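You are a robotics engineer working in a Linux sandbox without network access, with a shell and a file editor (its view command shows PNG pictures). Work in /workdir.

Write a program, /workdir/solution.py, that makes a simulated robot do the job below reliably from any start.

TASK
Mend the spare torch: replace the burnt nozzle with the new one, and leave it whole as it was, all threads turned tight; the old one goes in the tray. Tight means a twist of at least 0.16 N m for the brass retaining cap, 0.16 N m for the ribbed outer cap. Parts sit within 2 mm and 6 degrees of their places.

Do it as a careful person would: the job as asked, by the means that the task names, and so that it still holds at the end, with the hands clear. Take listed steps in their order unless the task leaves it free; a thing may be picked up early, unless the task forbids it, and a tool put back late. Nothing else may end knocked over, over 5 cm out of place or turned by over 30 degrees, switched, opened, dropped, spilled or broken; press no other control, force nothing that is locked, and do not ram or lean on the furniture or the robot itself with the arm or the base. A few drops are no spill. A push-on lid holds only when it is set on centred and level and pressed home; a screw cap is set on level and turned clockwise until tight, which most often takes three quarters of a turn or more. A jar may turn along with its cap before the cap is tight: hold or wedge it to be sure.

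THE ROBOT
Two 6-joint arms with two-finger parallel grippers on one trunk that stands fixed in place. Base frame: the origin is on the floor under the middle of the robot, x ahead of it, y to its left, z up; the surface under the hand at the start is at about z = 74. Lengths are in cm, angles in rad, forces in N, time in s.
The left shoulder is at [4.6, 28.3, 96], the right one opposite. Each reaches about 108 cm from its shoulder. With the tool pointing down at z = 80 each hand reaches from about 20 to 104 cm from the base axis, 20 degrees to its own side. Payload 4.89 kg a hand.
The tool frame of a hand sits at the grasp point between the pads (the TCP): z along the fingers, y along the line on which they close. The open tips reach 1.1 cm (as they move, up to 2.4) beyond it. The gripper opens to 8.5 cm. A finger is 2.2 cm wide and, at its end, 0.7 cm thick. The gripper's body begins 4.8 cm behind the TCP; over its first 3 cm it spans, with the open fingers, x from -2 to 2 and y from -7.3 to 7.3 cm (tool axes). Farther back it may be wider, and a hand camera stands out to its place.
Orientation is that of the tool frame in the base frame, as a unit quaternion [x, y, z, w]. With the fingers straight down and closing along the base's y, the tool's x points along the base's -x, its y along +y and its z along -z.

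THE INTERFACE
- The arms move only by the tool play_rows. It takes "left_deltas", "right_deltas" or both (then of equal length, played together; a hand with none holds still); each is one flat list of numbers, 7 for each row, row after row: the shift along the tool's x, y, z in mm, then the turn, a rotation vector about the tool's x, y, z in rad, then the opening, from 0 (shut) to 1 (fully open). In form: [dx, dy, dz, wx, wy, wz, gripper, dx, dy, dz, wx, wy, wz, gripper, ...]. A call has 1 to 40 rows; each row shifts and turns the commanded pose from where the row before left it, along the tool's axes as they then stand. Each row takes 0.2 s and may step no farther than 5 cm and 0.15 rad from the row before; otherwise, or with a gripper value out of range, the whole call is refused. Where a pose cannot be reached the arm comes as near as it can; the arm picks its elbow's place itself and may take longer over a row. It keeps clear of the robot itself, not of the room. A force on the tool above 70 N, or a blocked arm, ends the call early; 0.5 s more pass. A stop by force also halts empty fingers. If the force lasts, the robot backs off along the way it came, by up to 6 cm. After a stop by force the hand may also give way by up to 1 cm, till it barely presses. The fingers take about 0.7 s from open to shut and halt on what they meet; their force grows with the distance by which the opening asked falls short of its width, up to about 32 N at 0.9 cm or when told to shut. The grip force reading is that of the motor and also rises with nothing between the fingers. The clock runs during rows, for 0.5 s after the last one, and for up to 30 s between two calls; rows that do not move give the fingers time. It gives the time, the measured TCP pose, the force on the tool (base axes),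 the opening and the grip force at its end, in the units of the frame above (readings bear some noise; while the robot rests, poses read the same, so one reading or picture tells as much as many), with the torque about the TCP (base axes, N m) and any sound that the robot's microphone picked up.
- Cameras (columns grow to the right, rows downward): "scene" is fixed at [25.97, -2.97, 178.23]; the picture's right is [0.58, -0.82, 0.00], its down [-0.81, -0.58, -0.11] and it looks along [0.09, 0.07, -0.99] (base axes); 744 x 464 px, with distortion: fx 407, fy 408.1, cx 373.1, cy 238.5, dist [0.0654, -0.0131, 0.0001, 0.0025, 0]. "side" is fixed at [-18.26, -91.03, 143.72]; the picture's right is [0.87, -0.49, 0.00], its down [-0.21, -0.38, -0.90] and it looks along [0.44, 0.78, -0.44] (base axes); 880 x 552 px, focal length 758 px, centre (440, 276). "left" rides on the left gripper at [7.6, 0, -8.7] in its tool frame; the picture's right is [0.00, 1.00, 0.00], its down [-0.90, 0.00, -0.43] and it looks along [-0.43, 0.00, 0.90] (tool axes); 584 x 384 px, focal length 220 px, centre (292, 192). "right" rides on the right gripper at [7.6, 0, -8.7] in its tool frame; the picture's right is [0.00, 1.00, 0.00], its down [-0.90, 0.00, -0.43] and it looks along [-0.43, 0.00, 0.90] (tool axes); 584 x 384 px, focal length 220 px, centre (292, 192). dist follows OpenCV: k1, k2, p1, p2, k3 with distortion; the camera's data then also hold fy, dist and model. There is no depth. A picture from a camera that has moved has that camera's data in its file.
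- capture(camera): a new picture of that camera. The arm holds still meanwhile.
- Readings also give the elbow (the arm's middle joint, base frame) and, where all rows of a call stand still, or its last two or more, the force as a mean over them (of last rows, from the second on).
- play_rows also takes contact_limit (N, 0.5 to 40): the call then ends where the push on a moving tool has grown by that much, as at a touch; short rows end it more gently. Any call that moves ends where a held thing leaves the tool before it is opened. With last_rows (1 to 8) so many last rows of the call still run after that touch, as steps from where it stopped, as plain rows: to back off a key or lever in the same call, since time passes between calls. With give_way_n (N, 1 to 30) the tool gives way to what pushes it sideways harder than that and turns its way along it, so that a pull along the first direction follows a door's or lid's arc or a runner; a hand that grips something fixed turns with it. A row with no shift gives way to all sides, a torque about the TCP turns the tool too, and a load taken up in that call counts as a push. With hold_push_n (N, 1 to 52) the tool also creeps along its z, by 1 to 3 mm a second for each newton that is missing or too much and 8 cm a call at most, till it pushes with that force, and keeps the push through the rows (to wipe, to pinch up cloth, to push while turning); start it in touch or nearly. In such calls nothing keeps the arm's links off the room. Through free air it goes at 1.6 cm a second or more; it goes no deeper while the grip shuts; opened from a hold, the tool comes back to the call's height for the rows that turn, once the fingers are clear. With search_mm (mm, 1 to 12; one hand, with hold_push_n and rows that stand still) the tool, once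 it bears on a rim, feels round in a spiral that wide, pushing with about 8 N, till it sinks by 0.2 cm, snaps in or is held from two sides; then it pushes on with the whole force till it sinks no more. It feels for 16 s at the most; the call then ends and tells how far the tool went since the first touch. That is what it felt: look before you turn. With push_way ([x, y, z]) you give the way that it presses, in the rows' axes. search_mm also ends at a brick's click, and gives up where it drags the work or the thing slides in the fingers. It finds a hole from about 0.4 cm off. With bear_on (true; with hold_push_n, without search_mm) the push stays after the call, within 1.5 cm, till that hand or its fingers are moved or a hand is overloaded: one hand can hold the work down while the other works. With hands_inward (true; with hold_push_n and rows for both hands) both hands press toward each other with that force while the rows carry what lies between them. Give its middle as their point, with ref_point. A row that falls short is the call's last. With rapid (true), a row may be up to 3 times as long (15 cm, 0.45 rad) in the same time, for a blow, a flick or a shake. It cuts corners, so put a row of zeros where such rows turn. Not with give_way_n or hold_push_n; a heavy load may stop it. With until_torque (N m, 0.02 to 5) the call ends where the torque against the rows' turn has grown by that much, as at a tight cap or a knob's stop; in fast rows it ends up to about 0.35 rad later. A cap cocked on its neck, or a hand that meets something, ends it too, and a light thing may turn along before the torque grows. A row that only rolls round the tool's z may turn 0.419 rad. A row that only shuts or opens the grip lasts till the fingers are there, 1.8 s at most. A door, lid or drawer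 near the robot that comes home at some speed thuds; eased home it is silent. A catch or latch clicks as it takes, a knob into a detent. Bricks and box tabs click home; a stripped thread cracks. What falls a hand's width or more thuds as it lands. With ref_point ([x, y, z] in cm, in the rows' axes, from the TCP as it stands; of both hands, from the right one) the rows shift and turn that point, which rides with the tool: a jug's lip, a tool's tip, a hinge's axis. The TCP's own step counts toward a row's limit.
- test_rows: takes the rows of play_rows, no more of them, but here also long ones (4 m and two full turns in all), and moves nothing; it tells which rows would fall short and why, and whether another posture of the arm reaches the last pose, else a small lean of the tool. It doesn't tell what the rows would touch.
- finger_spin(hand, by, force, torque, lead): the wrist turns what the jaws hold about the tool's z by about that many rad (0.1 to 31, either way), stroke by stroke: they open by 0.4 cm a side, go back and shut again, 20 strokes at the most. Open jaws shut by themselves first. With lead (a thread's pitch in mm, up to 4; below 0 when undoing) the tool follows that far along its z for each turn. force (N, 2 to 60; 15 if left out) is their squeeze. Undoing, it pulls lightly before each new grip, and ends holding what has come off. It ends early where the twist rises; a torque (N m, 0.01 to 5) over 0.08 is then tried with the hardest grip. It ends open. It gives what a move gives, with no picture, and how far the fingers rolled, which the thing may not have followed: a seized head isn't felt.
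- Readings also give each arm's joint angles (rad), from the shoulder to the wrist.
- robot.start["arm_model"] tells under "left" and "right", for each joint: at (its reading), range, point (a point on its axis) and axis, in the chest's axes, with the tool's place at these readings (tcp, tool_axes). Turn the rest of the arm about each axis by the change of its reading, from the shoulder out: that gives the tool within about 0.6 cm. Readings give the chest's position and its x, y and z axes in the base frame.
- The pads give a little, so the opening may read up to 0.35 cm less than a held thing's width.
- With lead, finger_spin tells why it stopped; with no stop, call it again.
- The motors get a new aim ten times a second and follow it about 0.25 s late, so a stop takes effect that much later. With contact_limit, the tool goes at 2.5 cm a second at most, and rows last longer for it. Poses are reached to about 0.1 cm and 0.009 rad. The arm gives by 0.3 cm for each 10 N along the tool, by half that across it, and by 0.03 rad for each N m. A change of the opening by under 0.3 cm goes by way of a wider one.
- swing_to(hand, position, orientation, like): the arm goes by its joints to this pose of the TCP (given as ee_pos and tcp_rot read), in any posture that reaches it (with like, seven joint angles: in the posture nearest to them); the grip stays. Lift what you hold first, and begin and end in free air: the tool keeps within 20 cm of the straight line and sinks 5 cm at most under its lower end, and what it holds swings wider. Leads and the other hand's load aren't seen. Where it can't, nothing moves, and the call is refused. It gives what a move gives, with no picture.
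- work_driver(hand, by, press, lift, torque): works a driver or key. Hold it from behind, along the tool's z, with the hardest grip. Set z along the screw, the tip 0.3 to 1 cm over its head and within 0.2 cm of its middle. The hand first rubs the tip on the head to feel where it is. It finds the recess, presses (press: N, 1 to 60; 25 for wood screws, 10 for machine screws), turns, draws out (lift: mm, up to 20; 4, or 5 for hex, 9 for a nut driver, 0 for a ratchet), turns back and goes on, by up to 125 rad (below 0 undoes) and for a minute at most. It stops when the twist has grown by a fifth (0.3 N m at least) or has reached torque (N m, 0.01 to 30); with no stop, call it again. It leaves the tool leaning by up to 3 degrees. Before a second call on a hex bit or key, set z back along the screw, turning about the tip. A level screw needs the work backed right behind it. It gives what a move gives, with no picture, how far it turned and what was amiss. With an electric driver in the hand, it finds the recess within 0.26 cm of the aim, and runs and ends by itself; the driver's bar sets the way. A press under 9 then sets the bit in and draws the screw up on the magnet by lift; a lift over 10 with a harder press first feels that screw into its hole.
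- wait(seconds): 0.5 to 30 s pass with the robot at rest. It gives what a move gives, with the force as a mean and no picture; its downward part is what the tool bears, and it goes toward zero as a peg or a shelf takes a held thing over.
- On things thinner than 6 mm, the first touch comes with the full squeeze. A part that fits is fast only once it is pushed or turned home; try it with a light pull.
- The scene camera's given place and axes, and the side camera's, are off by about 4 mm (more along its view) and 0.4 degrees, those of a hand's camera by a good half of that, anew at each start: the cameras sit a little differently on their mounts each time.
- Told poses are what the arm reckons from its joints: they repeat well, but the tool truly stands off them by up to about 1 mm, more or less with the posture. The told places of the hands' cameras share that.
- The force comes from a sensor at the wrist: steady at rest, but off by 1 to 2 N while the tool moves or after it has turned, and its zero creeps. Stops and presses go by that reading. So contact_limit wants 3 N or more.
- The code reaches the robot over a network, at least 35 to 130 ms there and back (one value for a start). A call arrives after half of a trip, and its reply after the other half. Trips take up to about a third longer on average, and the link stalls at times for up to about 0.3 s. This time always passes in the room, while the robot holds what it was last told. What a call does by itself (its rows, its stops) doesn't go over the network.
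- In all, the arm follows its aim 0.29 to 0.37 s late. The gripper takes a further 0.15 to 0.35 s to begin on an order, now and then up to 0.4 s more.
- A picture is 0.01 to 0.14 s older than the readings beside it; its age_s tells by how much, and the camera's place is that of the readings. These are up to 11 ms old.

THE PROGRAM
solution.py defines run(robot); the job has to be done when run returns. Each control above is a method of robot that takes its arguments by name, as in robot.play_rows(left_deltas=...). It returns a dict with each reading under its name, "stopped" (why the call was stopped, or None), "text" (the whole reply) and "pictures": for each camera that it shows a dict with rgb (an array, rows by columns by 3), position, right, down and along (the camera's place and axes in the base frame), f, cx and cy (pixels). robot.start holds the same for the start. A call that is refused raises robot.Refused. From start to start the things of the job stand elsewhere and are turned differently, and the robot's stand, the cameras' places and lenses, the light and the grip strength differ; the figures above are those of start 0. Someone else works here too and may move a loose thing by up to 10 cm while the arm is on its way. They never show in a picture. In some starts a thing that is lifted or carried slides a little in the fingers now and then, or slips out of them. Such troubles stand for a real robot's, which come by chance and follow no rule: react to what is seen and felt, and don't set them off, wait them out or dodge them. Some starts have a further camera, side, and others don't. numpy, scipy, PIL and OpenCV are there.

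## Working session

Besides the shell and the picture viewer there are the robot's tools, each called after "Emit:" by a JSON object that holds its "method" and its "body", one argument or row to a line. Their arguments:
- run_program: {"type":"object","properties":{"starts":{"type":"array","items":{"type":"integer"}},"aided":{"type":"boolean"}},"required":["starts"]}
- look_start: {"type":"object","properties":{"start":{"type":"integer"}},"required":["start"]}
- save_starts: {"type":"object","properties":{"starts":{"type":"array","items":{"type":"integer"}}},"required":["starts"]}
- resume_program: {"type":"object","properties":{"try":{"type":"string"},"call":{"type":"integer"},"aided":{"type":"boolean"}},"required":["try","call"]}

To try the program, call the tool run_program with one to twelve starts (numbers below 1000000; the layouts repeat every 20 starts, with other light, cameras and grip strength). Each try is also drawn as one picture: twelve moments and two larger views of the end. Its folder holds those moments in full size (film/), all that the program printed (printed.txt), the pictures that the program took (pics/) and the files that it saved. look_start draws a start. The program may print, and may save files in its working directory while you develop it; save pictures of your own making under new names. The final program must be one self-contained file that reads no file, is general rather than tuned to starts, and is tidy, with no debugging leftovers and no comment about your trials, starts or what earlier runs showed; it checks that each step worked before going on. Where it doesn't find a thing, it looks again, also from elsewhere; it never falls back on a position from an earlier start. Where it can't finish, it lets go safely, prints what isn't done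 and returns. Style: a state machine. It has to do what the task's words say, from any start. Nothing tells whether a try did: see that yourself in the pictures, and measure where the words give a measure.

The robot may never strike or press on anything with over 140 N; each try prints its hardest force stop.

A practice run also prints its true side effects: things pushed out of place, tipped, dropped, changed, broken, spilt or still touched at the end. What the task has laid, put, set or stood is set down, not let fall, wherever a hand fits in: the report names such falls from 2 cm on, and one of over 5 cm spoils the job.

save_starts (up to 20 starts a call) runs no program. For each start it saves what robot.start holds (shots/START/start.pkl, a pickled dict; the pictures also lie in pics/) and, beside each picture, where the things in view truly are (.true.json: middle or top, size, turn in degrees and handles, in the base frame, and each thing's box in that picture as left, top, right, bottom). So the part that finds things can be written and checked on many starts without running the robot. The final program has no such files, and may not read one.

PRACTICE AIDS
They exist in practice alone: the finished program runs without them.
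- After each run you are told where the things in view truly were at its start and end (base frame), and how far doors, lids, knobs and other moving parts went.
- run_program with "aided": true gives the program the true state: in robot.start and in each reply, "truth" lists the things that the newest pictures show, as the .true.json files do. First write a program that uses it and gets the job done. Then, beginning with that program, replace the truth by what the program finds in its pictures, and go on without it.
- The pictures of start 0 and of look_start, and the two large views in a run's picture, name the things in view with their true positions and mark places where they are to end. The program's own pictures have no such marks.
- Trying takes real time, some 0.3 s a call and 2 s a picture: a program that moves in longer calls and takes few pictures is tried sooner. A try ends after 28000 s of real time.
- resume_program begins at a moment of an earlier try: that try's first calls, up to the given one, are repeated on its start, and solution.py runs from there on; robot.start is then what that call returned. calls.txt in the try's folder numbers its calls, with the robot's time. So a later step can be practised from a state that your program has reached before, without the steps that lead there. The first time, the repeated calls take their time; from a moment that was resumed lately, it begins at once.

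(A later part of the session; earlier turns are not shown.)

View /workdir/pics/scenes0.png

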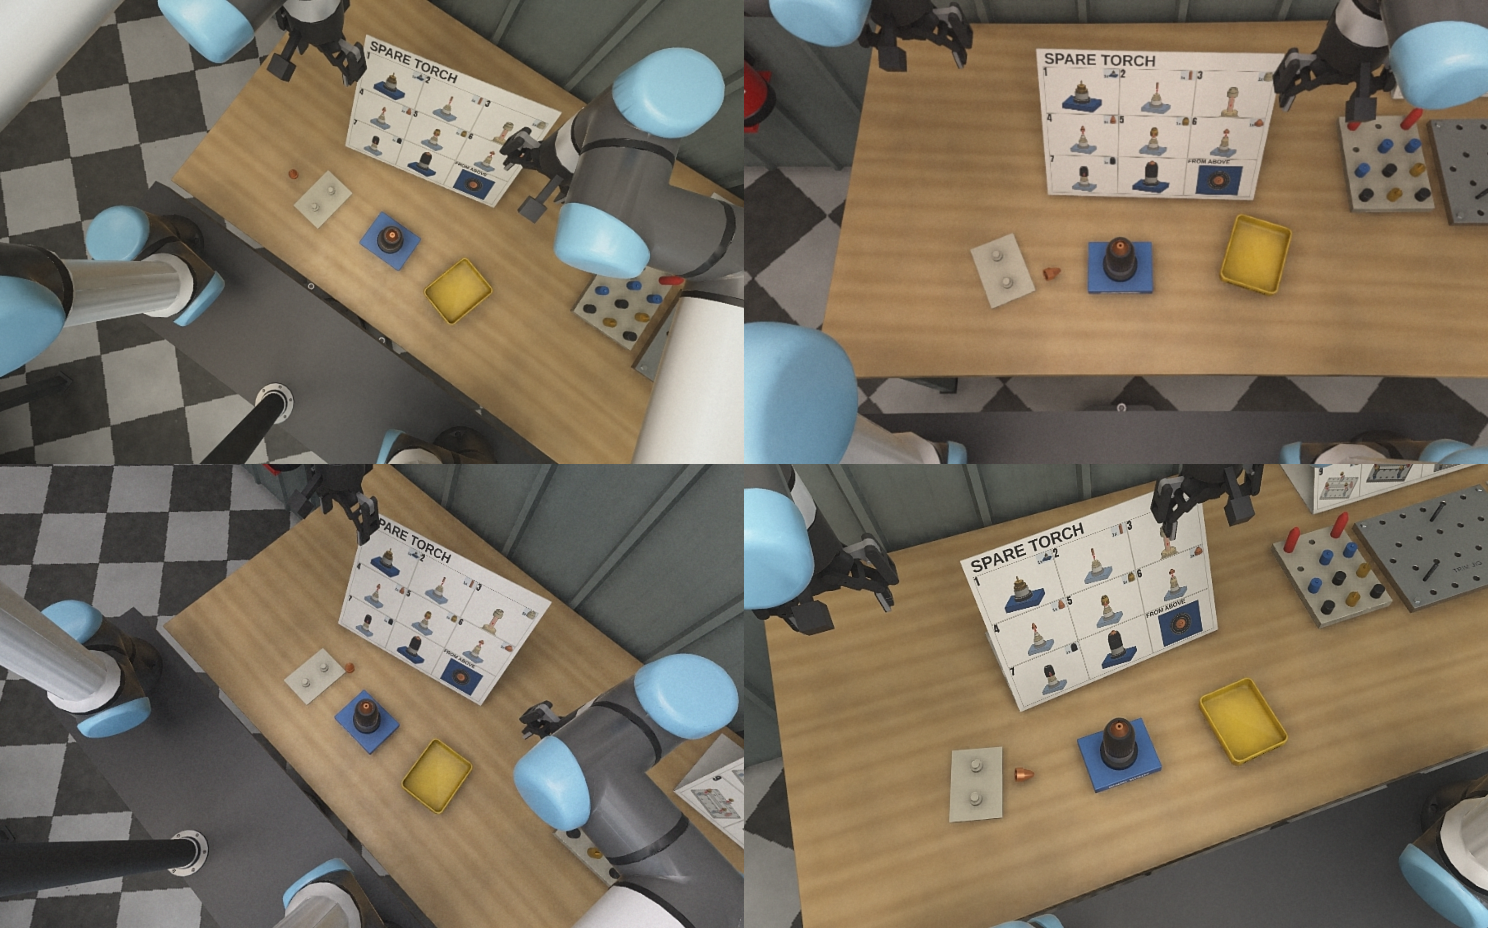

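View /workdir/pics/scenes4.png

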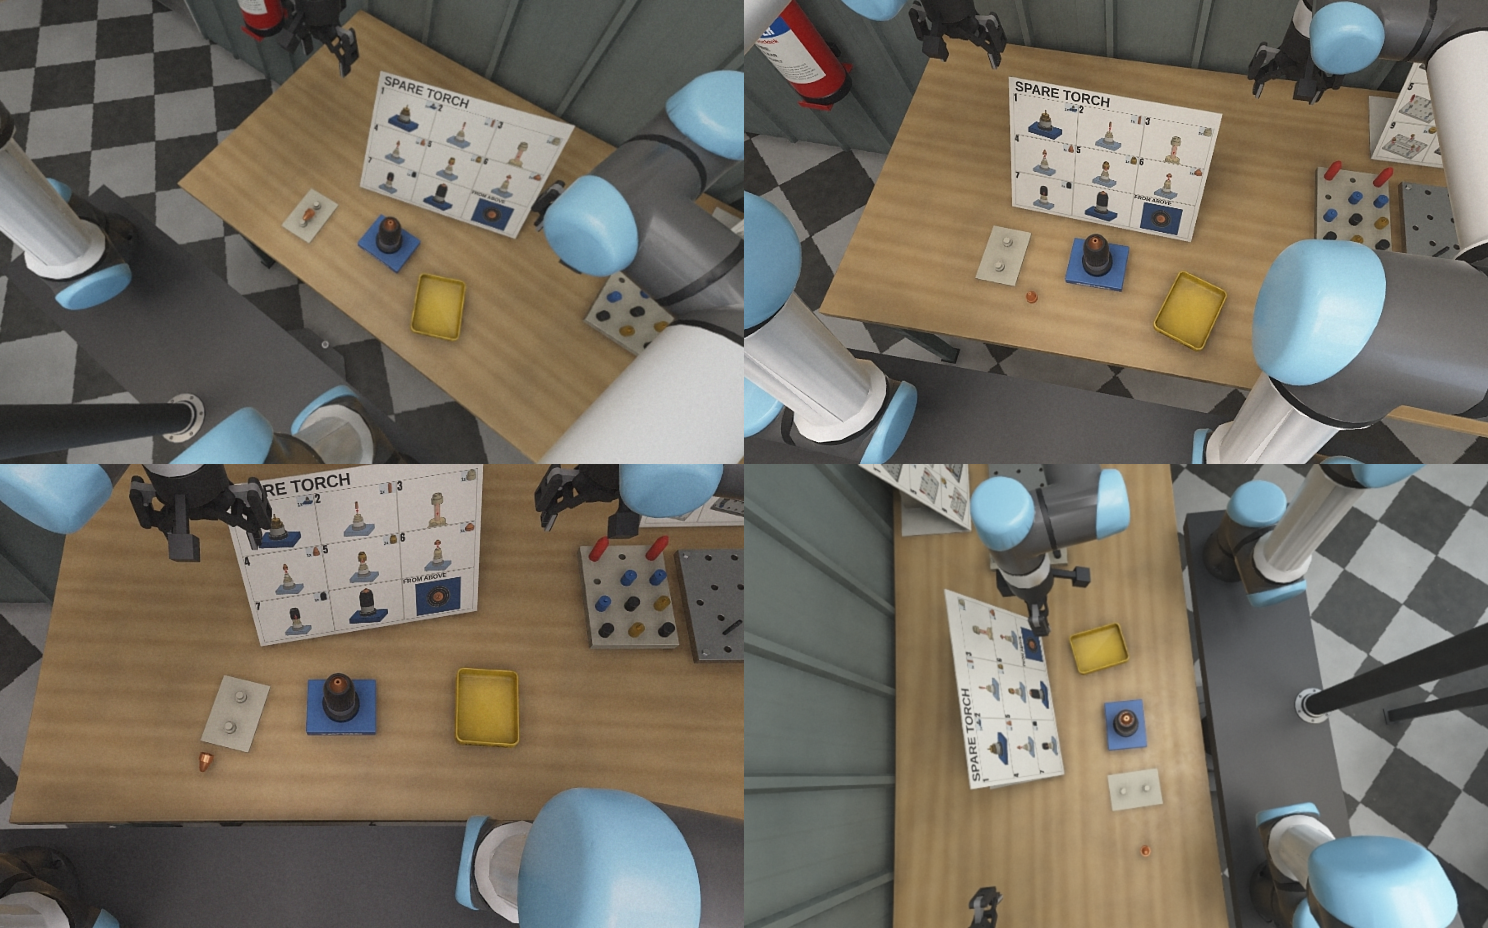

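```bash
cd /workdir; python3 -c "
import pickle,json,glob,cv2
from PIL import Image
import numpy as np
rows=[]
tiles=[]
for i in range(20):
    s=pickle.load(open(f'shots/{i}/start.pkl','rb'))
    pair=[]
    for c in ['scene','side']:
        tt=[t for t in json.load(open(f'shots/{i}/pics/000_{c}.true.json'))['things'] if t['name']=='new nozzle']
        if not tt: pair.append(np.zeros((180,180,3),np.uint8)); continue
        t=tt[0]
        if c=='scene': print(i,t)
        b=t['box'];cx=(b[0]+b[2])/2;cy=(b[1]+b[3])/2
        p=cv2.getRectSubPix(s['pictures'][c]['rgb'],(60,60),(cx,cy))
        p=cv2.resize(p,(180,180),interpolation=cv2.INTER_CUBIC)
        cv2.putText(p,str(i),(3,15),0,0.5,(255,255,255),1)
        pair.append(p)
    tiles.append(np.hstack(pair))
Image.fromarray(np.vstack([np.hstack(tiles[k:k+4]) for k in range(0,20,4)])).save('pics/noz.png')
"
```

```text
0 {'name': 'new nozzle', 'centre': [37.8, 30.8, 75.6], 'size': [2.4, 2.4, 3.2], 'yaw': -99.0, 'tilt': 0, 'foot_top_z': [74.0, 77.2], 'box': [289, 169, 298, 179]}
1 {'name': 'new nozzle', 'centre': [42.2, 13.1, 75.0], 'size': [2.4, 2.4, 3.2], 'yaw': -146.0, 'tilt': 110, 'foot_top_z': [73.0, 76.9], 'box': [299, 267, 317, 281]}
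2 {'name': 'new nozzle', 'centre': [44.7, 8.3, 75.6], 'size': [2.4, 2.4, 3.2], 'yaw': -55.0, 'tilt': 0, 'foot_top_z': [74.0, 77.2], 'box': [345, 198, 354, 209]}
3 {'name': 'new nozzle', 'centre': [40.4, 21.7, 75.0], 'size': [2.4, 2.4, 3.2], 'yaw': -62.0, 'tilt': 110, 'foot_top_z': [73.0, 76.9], 'box': [271, 303, 290, 318]}
4 {'name': 'new nozzle', 'centre': [41.3, 11.0, 76.1], 'size': [2.4, 2.4, 3.2], 'yaw': 148.0, 'tilt': 71, 'foot_top_z': [74.2, 78.0], 'box': [302, 208, 315, 221]}
5 {'name': 'new nozzle', 'centre': [33.5, 12.6, 75.6], 'size': [2.4, 2.4, 3.2], 'yaw': -145.0, 'tilt': 0, 'foot_top_z': [74.0, 77.2], 'box': [281, 291, 294, 304]}
6 {'name': 'new nozzle', 'centre': [27.9, 18.9, 75.0], 'size': [2.4, 2.4, 3.2], 'yaw': -114.0, 'tilt': 110, 'foot_top_z': [73.0, 76.9], 'box': [199, 288, 215, 308]}
7 {'name': 'new nozzle', 'centre': [36.1, 31.5, 75.6], 'size': [2.4, 2.4, 3.2], 'yaw': -147.0, 'tilt': 0, 'foot_top_z': [74.0, 77.2], 'box': [396, 381, 406, 392]}
8 {'name': 'new nozzle', 'centre': [46.0, 29.8, 75.6], 'size': [2.4, 2.4, 3.2], 'yaw': 94.0, 'tilt': 0, 'foot_top_z': [74.0, 77.2], 'box': [259, 295, 272, 307]}
9 {'name': 'new nozzle', 'centre': [31.5, 15.2, 75.6], 'size': [2.4, 2.4, 3.2], 'yaw': -33.0, 'tilt': 0, 'foot_top_z': [74.0, 77.2], 'box': [298, 284, 309, 295]}
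10 {'name': 'new nozzle', 'centre': [48.3, 5.1, 75.6], 'size': [2.4, 2.4, 3.2], 'yaw': 155.0, 'tilt': 0, 'foot_top_z': [74.0, 77.2], 'box': [274, 303, 289, 318]}
11 {'name': 'new nozzle', 'centre': [42.8, 29.8, 75.6], 'size': [2.4, 2.4, 3.2], 'yaw': -126.0, 'tilt': 0, 'foot_top_z': [74.0, 77.2], 'box': [212, 309, 226, 322]}
12 {'name': 'new nozzle', 'centre': [52.2, 18.3, 75.6], 'size': [2.4, 2.4, 3.2], 'yaw': -54.0, 'tilt': 0, 'foot_top_z': [74.0, 77.2], 'box': [307, 209, 318, 220]}
13 {'name': 'new nozzle', 'centre': [27.5, 20.0, 75.6], 'size': [2.4, 2.4, 3.2], 'yaw': 91.0, 'tilt': 0, 'foot_top_z': [74.0, 77.2], 'box': [283, 350, 294, 361]}
14 {'name': 'new nozzle', 'centre': [41.7, 24.3, 76.1], 'size': [2.4, 2.4, 3.2], 'yaw': -158.0, 'tilt': 0, 'foot_top_z': [74.5, 77.7], 'box': [215, 248, 231, 265]}
15 {'name': 'new nozzle', 'centre': [52.8, 12.1, 75.6], 'size': [2.4, 2.4, 3.2], 'yaw': -54.0, 'tilt': 0, 'foot_top_z': [74.0, 77.2], 'box': [279, 193, 291, 206]}
16 {'name': 'new nozzle', 'centre': [29.2, 17.9, 75.0], 'size': [2.4, 2.4, 3.2], 'yaw': -30.0, 'tilt': 110, 'foot_top_z': [73.3, 76.7], 'box': [228, 256, 245, 272]}
17 {'name': 'new nozzle', 'centre': [46.6, 29.6, 75.6], 'size': [2.4, 2.4, 3.2], 'yaw': -41.0, 'tilt': 0, 'foot_top_z': [74.0, 77.2], 'box': [281, 176, 292, 187]}
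18 {'name': 'new nozzle', 'centre': [40.7, 20.5, 75.6], 'size': [2.4, 2.4, 3.2], 'yaw': 60.0, 'tilt': 0, 'foot_top_z': [74.0, 77.2], 'box': [290, 255, 306, 271]}
19 {'name': 'new nozzle', 'centre': [42.2, 19.0, 75.6], 'size': [2.4, 2.4, 3.2], 'yaw': 70.0, 'tilt': 0, 'foot_top_z': [74.0, 77.2], 'box': [237, 231, 252, 247]}
```

View /workdir/pics/noz.png

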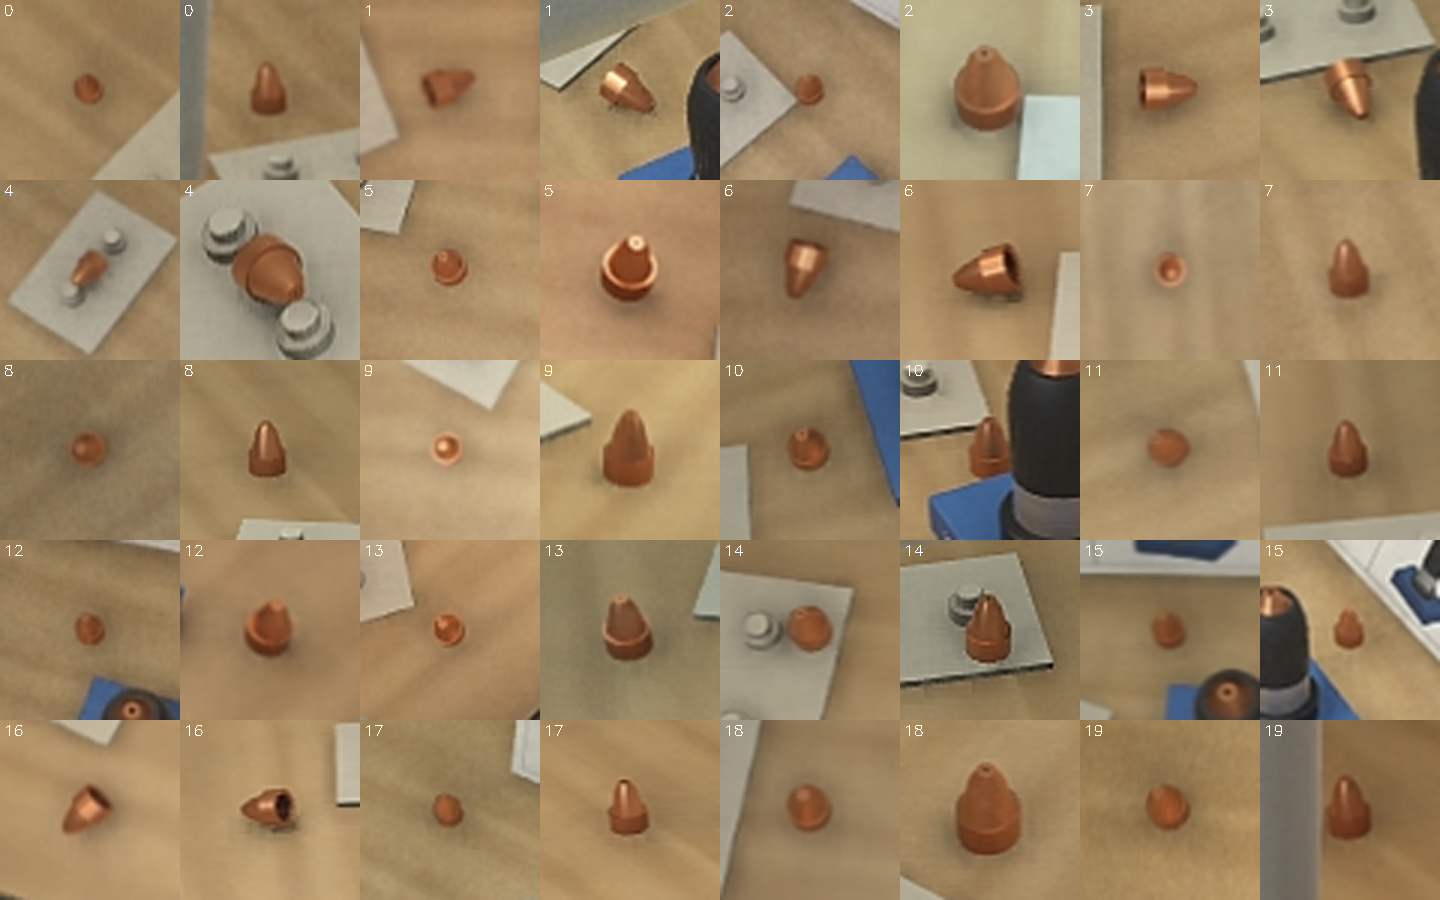

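```bash
cd /workdir; python3 -c "
import pickle,json,glob,cv2
from PIL import Image
import numpy as np
for i in range(20):
    s=pickle.load(open(f'shots/{i}/start.pkl','rb'))
    p=s['pictures']['side']
    tt=[t for t in json.load(open(f'shots/{i}/pics/000_side.true.json'))['things'] if t['name']=='torch leaflet']
    print(i,p['position'],p['f'],p['rgb'].shape,tt[0]['box'] if tt else None, s['pictures']['scene']['rgb'].shape,s['pictures']['left']['rgb'].shape, s['pictures']['scene'].get('model'),s['pictures']['left'].get('model'))
"
```

```text
0 [-18.26 -91.03 143.72] 758.3 (552, 880, 3) [458, 156, 708, 386] (464, 744, 3) (384, 584, 3) radial None
1 [ 14.27 -62.47 153.84] 613.3 (552, 880, 3) [429, 196, 682, 436] (464, 744, 3) (384, 584, 3) radial None
2 [ 38.71  53.94 144.16] 758.3 (552, 880, 3) [63, 82, 322, 534] (464, 744, 3) (384, 584, 3) radial None
3 [-8.0000e-02 -6.0090e+01  1.3792e+02] 666.4 (552, 880, 3) [423, 115, 733, 417] (464, 744, 3) (384, 584, 3) radial None
4 [-10.94  20.7  146.49] 672.0 (552, 880, 3) [84, 91, 397, 402] (464, 744, 3) (384, 584, 3) radial None
5 [ 90.48   4.32 165.15] 758.3 (552, 880, 3) [221, 447, 670, 552] (464, 744, 3) (384, 584, 3) radial None
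6 [ 19.6  -74.8  146.03] 758.3 (552, 880, 3) [487, 55, 814, 412] (464, 744, 3) (384, 584, 3) radial None
7 [ 16.82 -69.78 137.91] 672.9 (552, 880, 3) [509, 142, 856, 499] (464, 744, 3) (384, 584, 3) radial None
8 [  4.99 -75.34 127.22] 661.6 (552, 880, 3) [491, 141, 772, 420] (464, 744, 3) (384, 584, 3) radial None
9 [ -4.01 101.44 131.63] 758.3 (552, 880, 3) [230, 191, 465, 436] (464, 744, 3) (384, 584, 3) radial None
10 [ 15.48 -75.67 137.59] 643.3 (552, 880, 3) [422, 109, 697, 398] (464, 744, 3) (384, 584, 3) radial None
11 [ 32.71 -68.21 143.2 ] 647.0 (552, 880, 3) [509, 82, 827, 413] (464, 744, 3) (384, 584, 3) radial None
12 [ 74.72 -33.85 158.77] 619.1 (552, 880, 3) [489, 281, 827, 552] (464, 744, 3) (384, 584, 3) radial None
13 [ 26.1  -65.88 154.54] 758.3 (552, 880, 3) [462, 65, 813, 440] (464, 744, 3) (384, 584, 3) radial None
14 [ 19.7  -64.35 152.09] 758.3 (552, 880, 3) [496, 52, 870, 365] (464, 744, 3) (384, 584, 3) radial None
15 [  -9.49 -114.32  195.49] 758.3 (552, 880, 3) [389, 139, 546, 337] (464, 744, 3) (384, 584, 3) radial None
16 [  21.72 -101.41  164.75] 758.3 (552, 880, 3) [497, 140, 761, 416] (464, 744, 3) (384, 584, 3) radial None
17 [ -8.34 -64.16 137.27] 653.3 (552, 880, 3) [344, 108, 593, 360] (464, 744, 3) (384, 584, 3) radial None
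18 [  9.96  68.62 140.29] 758.3 (552, 880, 3) [124, 110, 444, 471] (464, 744, 3) (384, 584, 3) radial None
19 [ -7.59 -64.79 137.02] 703.9 (552, 880, 3) [444, 138, 799, 490] (464, 744, 3) (384, 584, 3) radial None
```

```bash
mkdir -p /workdir/dev; cd /workdir; cat > dev/base.py <<'EOF'
import numpy as np, cv2, pickle
from scipy.spatial.transform import Rotation as Rot
np.set_printoptions(precision=3, suppress=True, linewidth=200)
DOWN = np.array([[-1.,0,0],[0,1,0],[0,0,-1]])
def rz(a): return Rot.from_rotvec([0,0,a]).as_matrix()
def rv(v): return Rot.from_rotvec(v).as_matrix()
class Arm:
    def __init__(s, robot, name):
        s.r=robot; s.n=name; s.upd(robot.start); s.p=s.mp.copy(); s.R=s.mR.copy(); s.g=min(1,s.open/8.5)
    def upd(s,o):
        s.o=o; n=s.n
        s.mp=np.array(o[n+'_ee_pos']); s.mR=Rot.from_quat(o[n+'_tcp_rot']).as_matrix()
        s.F=np.array(o[n+'_ft_force']); s.M=np.array(o[n+'_moment']); s.open=o[n+'_opening']; s.ff=o[n+'_finger_force']; s.q=np.array(o[n+'_joint angles'])
    def sync(s): s.p=s.mp.copy(); s.R=s.mR.copy()
    def rows(s,p,R,g,step=4.5,ast=0.14):
        w=Rot.from_matrix(s.R.T@R).as_rotvec()
        n=int(max(1,np.ceil(np.linalg.norm(p-s.p)/step),np.ceil(np.linalg.norm(w)/ast)))
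        out=[];Rc=s.R.copy();d=(p-s.p)/n
        for i in range(n):
            out.append(list(Rc.T@d*10)+list(w/n)+[g]); Rc=Rc@rv(w/n)
        s.p=p.copy(); s.R=R.copy(); s.g=g
        return out
    def play(s,rows,**k):
        for i in range(0,len(rows),40):
            o=s.r.play_rows(**{s.n+'_deltas':[float(x) for r in rows[i:i+40] for x in r]},**k); s.upd(o)
            if o['stopped']: s.sync(); break
        return o
    def go(s,p=None,R=None,g=None,step=4.5,ast=0.14,hold=0,**k):
        p=s.p if p is None else np.array(p,float); R=s.R if R is None else R; g=s.g if g is None else g
        rows=s.rows(p,R,g,step,ast)+[[0]*6+[g]]*hold
        return s.play(rows,**k)
    def grip(s,g,**k):
        s.g=g; return s.play([[0]*6+[g]],**k)
    def log(s,tag=''):
        e=Rot.from_matrix(s.mR@DOWN.T).as_rotvec()
        print(tag,'t',s.o['t'],'p',s.mp,'cmd',s.p,'rot',e,'F',s.F,'M',s.M,'open',s.open,'ff',s.ff,'stop',s.o['stopped'],flush=True)
    def cap(s):
        o=s.r.capture(camera=s.n); return o['pictures'][s.n]
def truth(o,name):
    for t in o.get('truth',[]):
        if t['name']==name: return t
EOF
cat > dev/e1.py <<'EOF'
def run(robot):
    L=Arm(robot,'left'); Rr=Arm(robot,'right')
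    print(robot.start['truth'])
    Rr.go([45,-40,115]); Rr.log()
    print(Rr.o['text']); print(list(Rr.o), list(Rr.o['pictures']))
    # leaflet
    yaw=np.radians(12)
    for (y,z) in [(0,97),(11,90),(0,90),(-11,90),(11,100),(-11,100)]:
        R=rz(yaw)@rv([0,-0.55,0])@DOWN
        cam=np.array([65.7,5.8,0])+rz(yaw)@np.array([-20+(z-90)*0.45,y,z+7])
        p=cam-R@np.array([7.6,0,-8.7])
        L.go(p,R,hold=2); L.log(); L.cap()
    L.go([42,10,108],DOWN)
    L.go([38,0,98],DOWN,hold=2); L.log(); L.cap()
    L.go([38,0,92],DOWN,hold=2); L.log(); L.cap()
    L.go([38,0,86],DOWN,hold=2); L.log(); L.cap()
    L.go([38,0,95],DOWN,hold=2)
    L.go([37,20.6,95],DOWN)
    L.go([37,20.6,80],DOWN,hold=2); L.cap()
    L.go([37.8,30.8,80],DOWN,hold=2); L.cap()
    L.go([37.8,30.8,77],DOWN,hold=2); L.cap()
    L.go([37.8,30.8,95],DOWN,hold=2)
    print(L.o['text'])
EOF
cat dev/base.py dev/e1.py > solution.py
```

```text
(no output)
```

Emit:
{"method": "run_program", "body": {
  "starts": [0],
  "aided": true
}}

```text
start 0: the program ran to its end; ended at 34 s after 29 calls; force stops 0; side effects: none; picture: runs/003_start0/film.png
truly, at the start (base frame, cm): new nozzle middle [37.8, 30.8, 75.6], turned -99.0 degrees; torch shield middle [38.0, 0.0, 86.9], turned -90.0 degrees; ribbed outer cap middle [38.0, 0.0, 83.9], turned -90.0 degrees; tip tray top [37.5, -20.9, 74.4], turned -106.0 degrees; torch leaflet middle [65.7, 5.8, 87.3], turned -78.0 degrees; nozzle peg board middle [37.0, 20.6, 75.0], turned -98.0 degrees
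truly, at the end (base frame, cm): new nozzle middle [37.8, 30.8, 75.6], turned -99.0 degrees; torch shield middle [38.0, 0.0, 86.9], turned -90.0 degrees; ribbed outer cap middle [38.0, 0.0, 83.9], turned -90.0 degrees; tip tray top [37.5, -20.9, 74.4], turned -106.0 degrees; nozzle peg board middle [37.0, 20.6, 75.0], turned -98.0 degrees; spare torch head middle [38.0, 0.0, 79.6], turned -90.0 degrees; torch leaflet middle [65.7, 5.8, 87.3], turned -78.0 degrees; black rest button middle [52.4, -48.8, 76.3], turned -90.0 degrees; blue heel post middle [57.8, -48.8, 76.7], turned -90.0 degrees; brass locating pin middle [52.4, -54.2, 77.0], turned -90.0 degrees; black rest button middle [57.8, -54.2, 76.3], turned -90.0 degrees; black rest button middle [52.4, -59.6, 76.3], turned -90.0 degrees; red guide post middle [68.6, -48.8, 78.3], turned -90.0 degrees; blue heel post middle [63.2, -54.2, 76.7], turned -90.0 degrees; brass locating pin middle [57.8, -59.6, 77.0], turned -90.0 degrees
eft_moment', 'left_opening', 'left_finger_force', 'left_joint angles', 'left_elbow', 'right_ee_pos', 'right_tcp_rot', 'right_ft_force', 'right_moment', 'right_opening', 'right_finger_force', 'right_joint angles', 'right_elbow', "right joints allow a turn about the tool's z of", 'chest position', 'chest axes', 'truth', 'pictures'] []
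 t 4.5 p [ 60.01   4.58 100.55] cmd [ 60.004   4.589 100.555] rot [ 0.059 -0.548  0.207] F [-0.4 -0.9 -0.8] M [ 0.08 -0.15  0.04] open 8.51 ff 0.1 stop None
 t 6.4 p [54.65 14.68 93.57] cmd [54.636 14.694 93.555] rot [ 0.059 -0.548  0.207] F [-0.5 -1.2 -0.6] M [ 0.11 -0.13  0.09] open 8.51 ff 0.0 stop None
 t 8.3 p [56.96  3.94 93.56] cmd [56.923  3.934 93.555] rot [ 0.059 -0.548  0.207] F [-1.  -0.2 -0.9] M [ 0.   -0.22 -0.01] open 8.51 ff 0.0 stop None
 t 10.2 p [59.22 -6.85 93.59] cmd [59.21  -6.825 93.555] rot [ 0.059 -0.548  0.207] F [-0.8 -0.3 -0.6] M [ 0.   -0.17  0.01] open 8.51 ff 0.1 stop None
 t 12.7 p [ 59.05  15.6  103.57] cmd [ 59.037  15.63  103.555] rot [ 0.059 -0.548  0.207] F [-0.6 -0.6 -1.7] M [ 0.05 -0.24  0.03] open 8.51 ff 0.1 stop None
 t 14.9 p [ 63.64  -5.92 103.56] cmd [ 63.611  -5.89  103.555] rot [ 0.059 -0.548  0.207] F [ 0.3 -0.8 -1.2] M [ 0.08 -0.07  0.06] open 8.51 ff 0.1 stop None
 t 19.4 p [38.02 -0.02 98.03] cmd [38.  0. 98.] rot [0.    0.002 0.   ] F [0.6 0.3 0.4] M [-0.05  0.1   0.  ] open 8.51 ff 0.1 stop None
 t 21.1 p [38.06 -0.02 91.97] cmd [38.  0. 92.] rot [0.    0.002 0.   ] F [0.3 0.4 0.3] M [-0.08  0.04  0.  ] open 8.51 ff 0.0 stop None
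 t 22.7 p [38.08 -0.07 86.  ] cmd [38.  0. 86.] rot [0.    0.002 0.   ] F [0.5 0.1 0.5] M [-0.01  0.06  0.  ] open 8.51 ff 0.2 stop None
t: 33.6
left_ee_pos: [37.77, 30.8, 95.01]
left_tcp_rot: [0.0, 1.0, 0.001, -0.001]
left_ft_force: [-0.5, 0.3, -0.4]
left_mean force: [-1.48, 0.38, 0.31]
left_moment: [-0.07, -0.07, -0.01]
left_opening: 8.51
left_finger_force: 0.0
left_joint angles: [-0.07, -0.347, 0.0, 2.36, 2.011, 1.573, -0.07]
left_elbow: [-8.4, 40.29, 135.9]
right_ee_pos: [44.99, -40.0, 114.95]
right_tcp_rot: [0.001, 1.0, 0.0, -0.001]
right_ft_force: [-0.3, -0.4, 1.2]
right_mean force: [-0.03, -0.22, 1.1]
right_moment: [0.04, -0.05, 0.0]
right_opening: 8.51
right_finger_force: 0.1
right_joint angles: [-0.298, -0.295, 0.0, 1.803, 1.504, 1.571, -0.298]
right_elbow: [-5.6, -37.71, 136.7]
left joints allow a turn about the tool's z of: [2.967, -2.967]
chest position: [-0.01, 0.01, 96.02]
chest axes: [[1.0, 0.0, 0.0], [0.0, 1.0, 0.0], [0.0, 0.0, 1.0]]
```

```bash
cd /workdir; ls -R runs/003_start0; cat runs/003_start0/calls.txt | cut -c1-200 | head; cat > dev/mont.py <<'EOF'
import sys,cv2,numpy as np
# usage: mont.py out cols scale [crop x0,y0,x1,y1|-] files...
out,cols,sc,crop=sys.argv[1],int(sys.argv[2]),float(sys.argv[3]),sys.argv[4]
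ims=[]
for f in sys.argv[5:]:
    im=cv2.imread(f)
    if crop!='-':
        x0,y0,x1,y1=map(int,crop.split(',')); im=im[y0:y1,x0:x1]
    im=cv2.resize(im,None,fx=sc,fy=sc,interpolation=cv2.INTER_CUBIC if sc>1 else cv2.INTER_AREA)
    cv2.putText(im,f.replace('runs/','').replace('pics/','')[-34:-4],(3,14),0,0.45,(0,255,0),1)
    ims.append(im)
h=max(i.shape[0] for i in ims);w=max(i.shape[1] for i in ims)
ims=[cv2.copyMakeBorder(i,0,h-i.shape[0],0,w-i.shape[1],0) for i in ims]
while len(ims)%cols: ims.append(np.zeros_like(ims[0]))
cv2.imwrite(out,np.vstack([np.hstack(ims[k:k+cols]) for k in range(0,len(ims),cols)]))
EOF
python3 dev/mont.py pics/m1.png 2 1.4 - $(ls runs/003_start0/pics/*left.png | sed -n 2,7p); python3 dev/mont.py pics/m2.png 2 1.4 - $(ls runs/003_start0/pics/*left.png | sed -n 8,13p)
```

```text
runs/003_start0:
calls.txt
film
film.png
pics
printed.txt
solution.py

runs/003_start0/film:
00_0s.png
01_6s.png
02_6s.png
03_13s.png
04_13s.png
05_19s.png
06_19s.png
07_24s.png
08_24s.png
09_30s.png
10_30s.png
11_34s.png

runs/003_start0/pics:
000_left.json
000_left.png
000_right.json
000_right.png
000_scene.json
000_scene.png
000_side.json
000_side.png
003_left.json
003_left.png
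006_left.json
006_left.png
008_left.json
008_left.png
010_left.json
010_left.png
013_left.json
013_left.png
015_left.json
015_left.png
019_left.json
019_left.png
021_left.json
021_left.png
023_left.json
023_left.png
028_left.json
028_left.png
031_left.json
031_left.png
033_left.json
033_left.png
1 2.2 s play_rows
2 4.5 s play_rows
3 4.6 s capture
4 6.4 s play_rows
5 6.5 s capture
6 8.3 s play_rows
7 8.4 s capture
8 10.2 s play_rows
9 10.3 s capture
10 12.7 s play_rows
```

View /workdir/pics/m1.png

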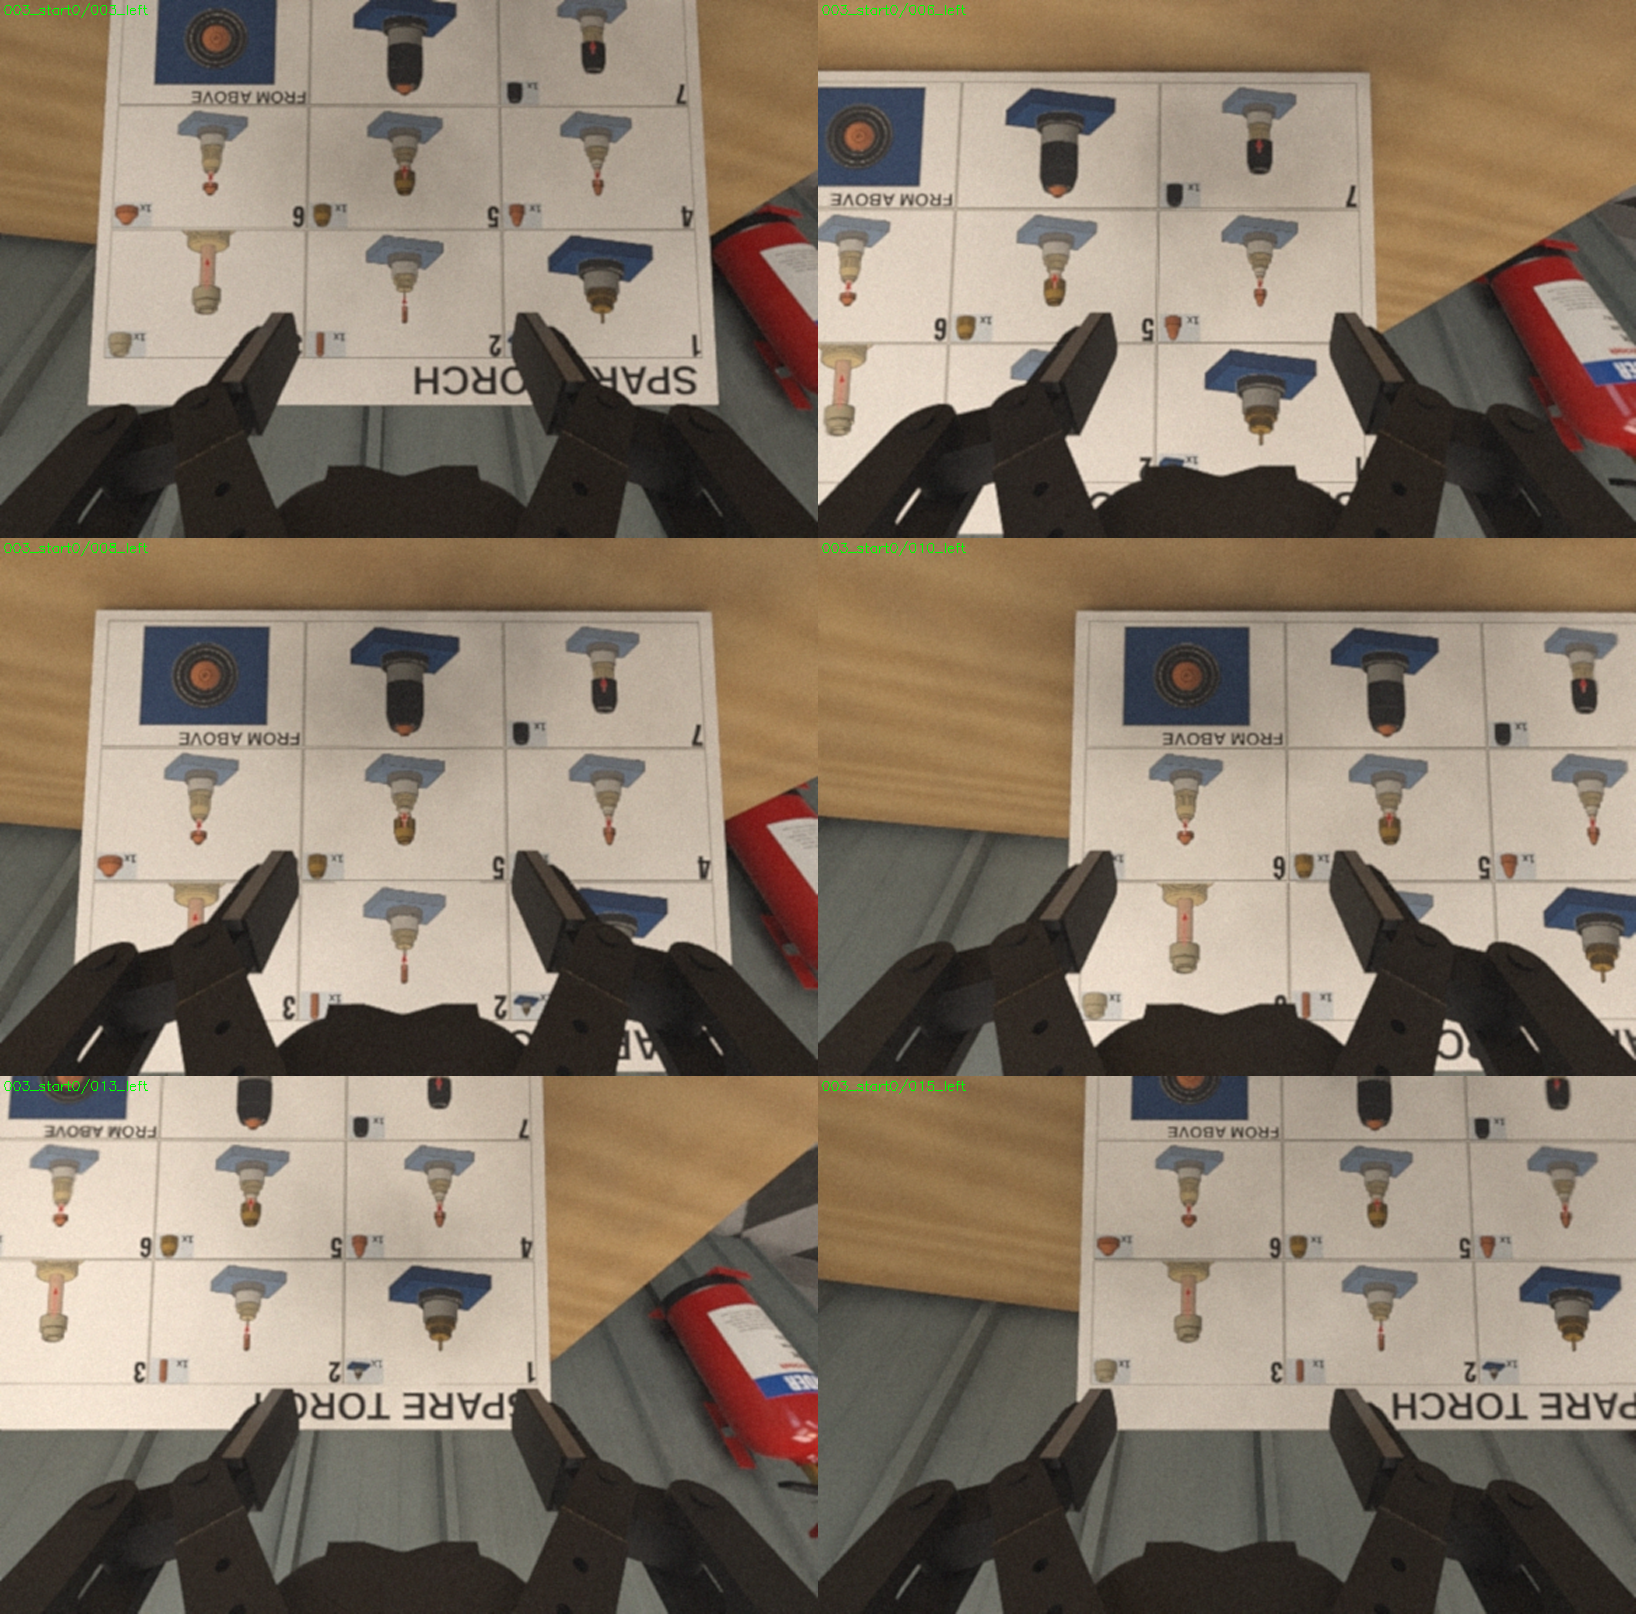

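View /workdir/pics/m2.png

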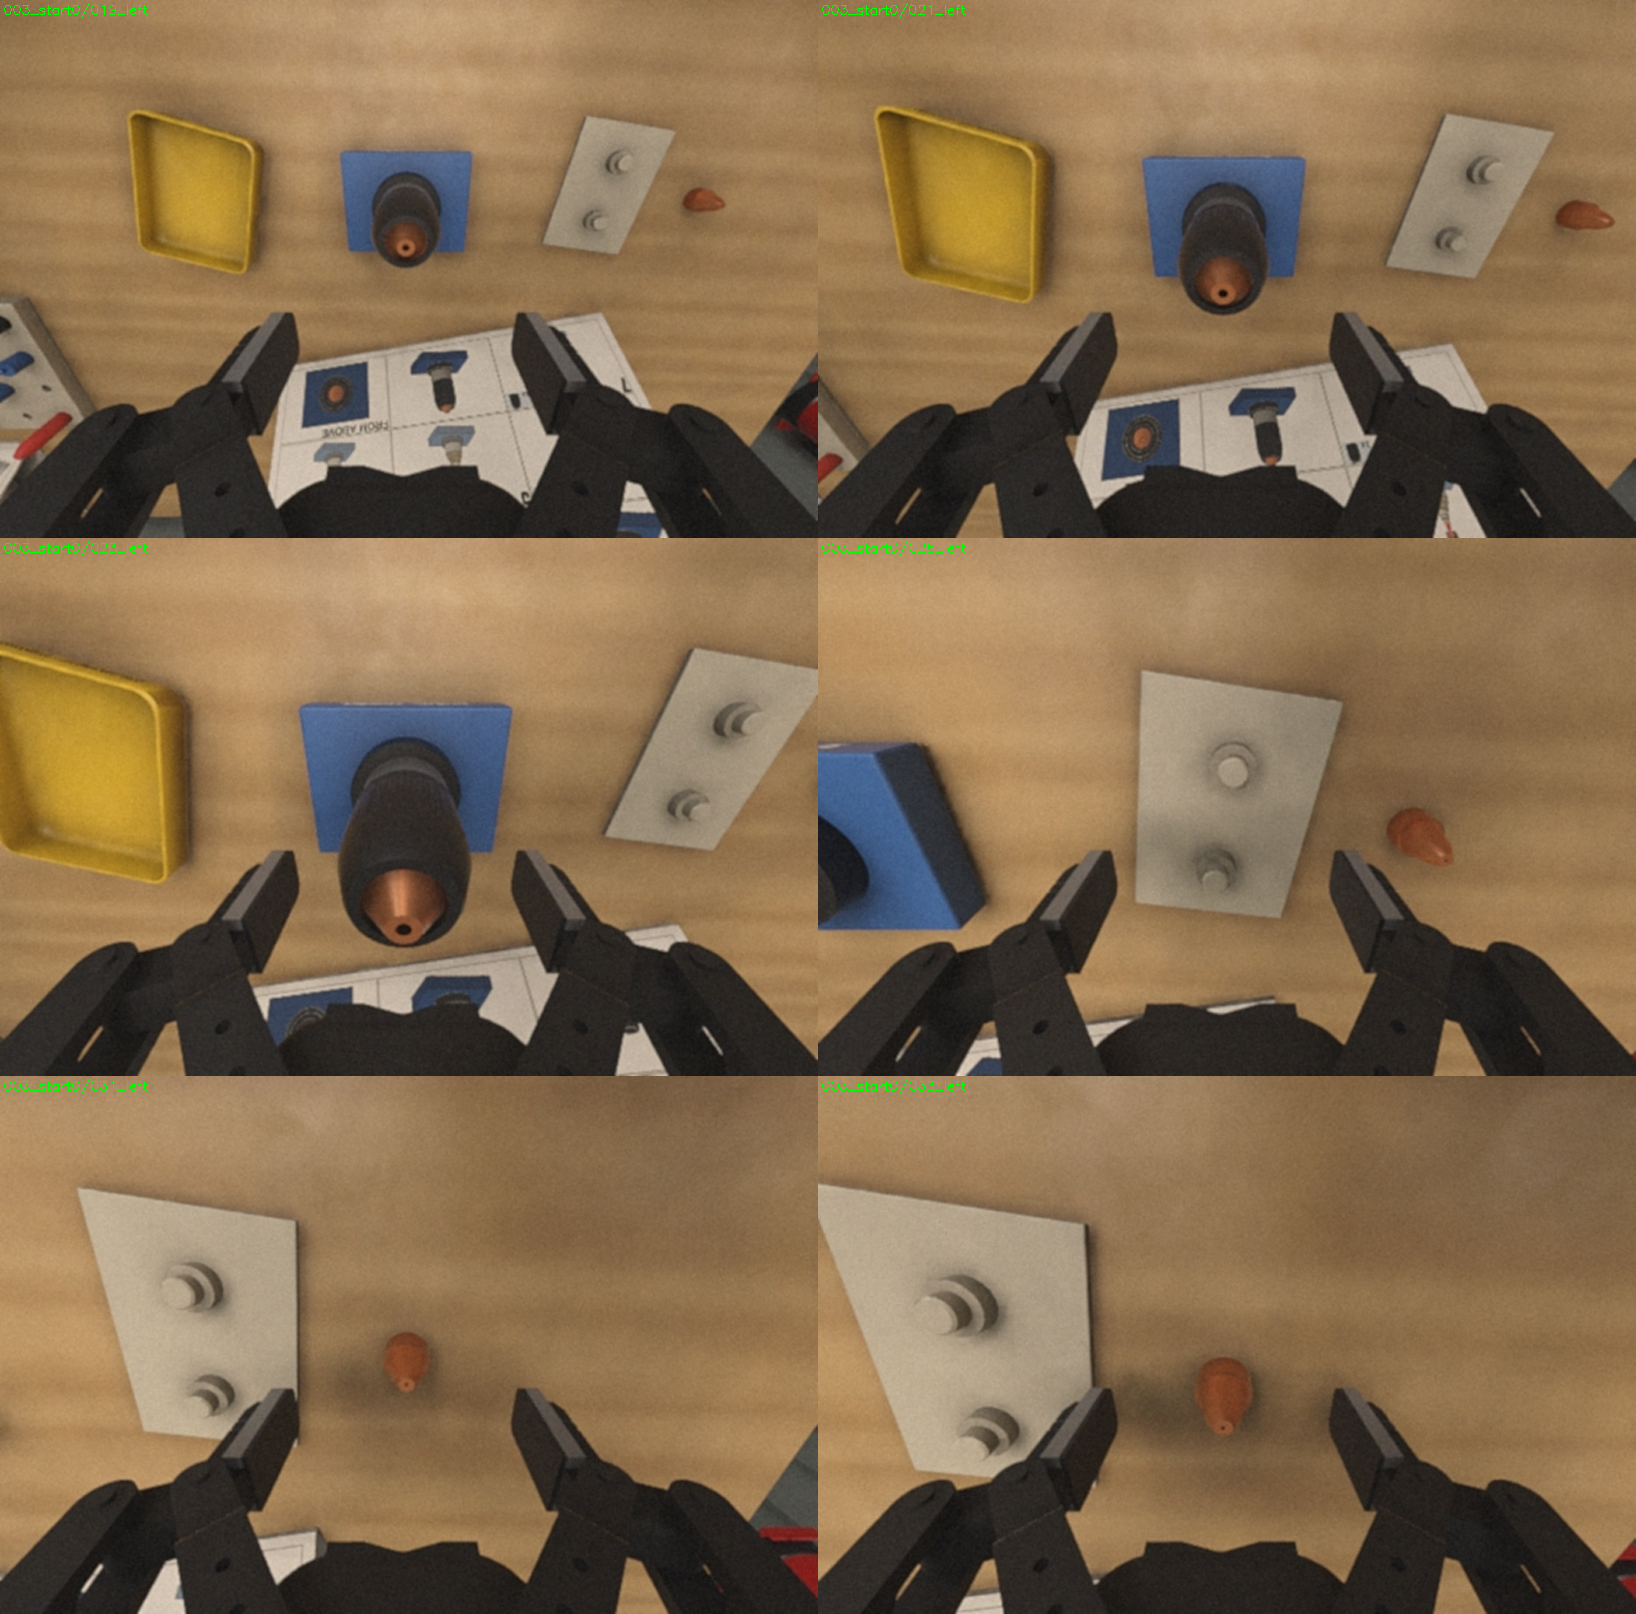

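```bash
cd /workdir; cat >> dev/base.py <<'EOF'
def inspect_pose(T,dist=20,z=84.5,az=np.pi/2,dip=0.0):
    a=np.radians(25.5)+dip
    h=np.array([np.cos(az),np.sin(az),0])
    zt=h*np.cos(a)+np.array([0,0,-np.sin(a)]); xt=-h*np.sin(a)+np.array([0,0,-np.cos(a)])
    R=np.column_stack([xt,np.cross(zt,xt),zt])
    cam=np.array([T[0],T[1],z])-h*dist
    return cam-R@np.array([7.6,0,-8.7]),R
def tr(o,names=('ribbed outer cap','torch shield','brass retaining cap','burnt nozzle','new nozzle')):
    for t in o.get('truth',[]):
        if not any(k in t['name'] for k in ('post','button','pin','leaflet','tray','board','jig')):
            print('     ',t['name'],t['centre'],t['size'],'yaw',t['yaw'],'tilt',t['tilt'],t['foot_top_z'])
EOF
cat > dev/e2.py <<'EOF'
def run(robot):
    L=Arm(robot,'left'); Rr=Arm(robot,'right')
    T=np.array([38.,0])
    p,R=inspect_pose(T,22)
    R0=rz(np.pi/2)@DOWN
    Rr.go([38,-25,110],R0); Rr.log()
    Rr.go(p+[0,-5,10],R); Rr.go(p,R,hold=2); Rr.log(); print(Rr.q)
    tr(robot.capture(camera='right'))
    L.go([38,0,100],rz(-np.pi/2)@DOWN,g=0.8)
    L.go([38,0,84.2],hold=3); L.log('at'); print(L.q)
    L.grip(0); L.log('grip')
    L.go(hold=3); L.log('grip')
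    tr(robot.capture(camera='right'))
    for i in range(6):
        L.go(R=rz(0.05)@L.R); L.log('turn')
    tr(robot.capture(camera='left'))
    for i in range(7):
        L.go(R=rz(0.4)@L.R,ast=0.2); L.log('turn')
    tr(robot.capture(camera='right'))
    print(L.o['text'])
EOF
cat dev/base.py dev/e2.py > solution.py
```

```text
(no output)
```

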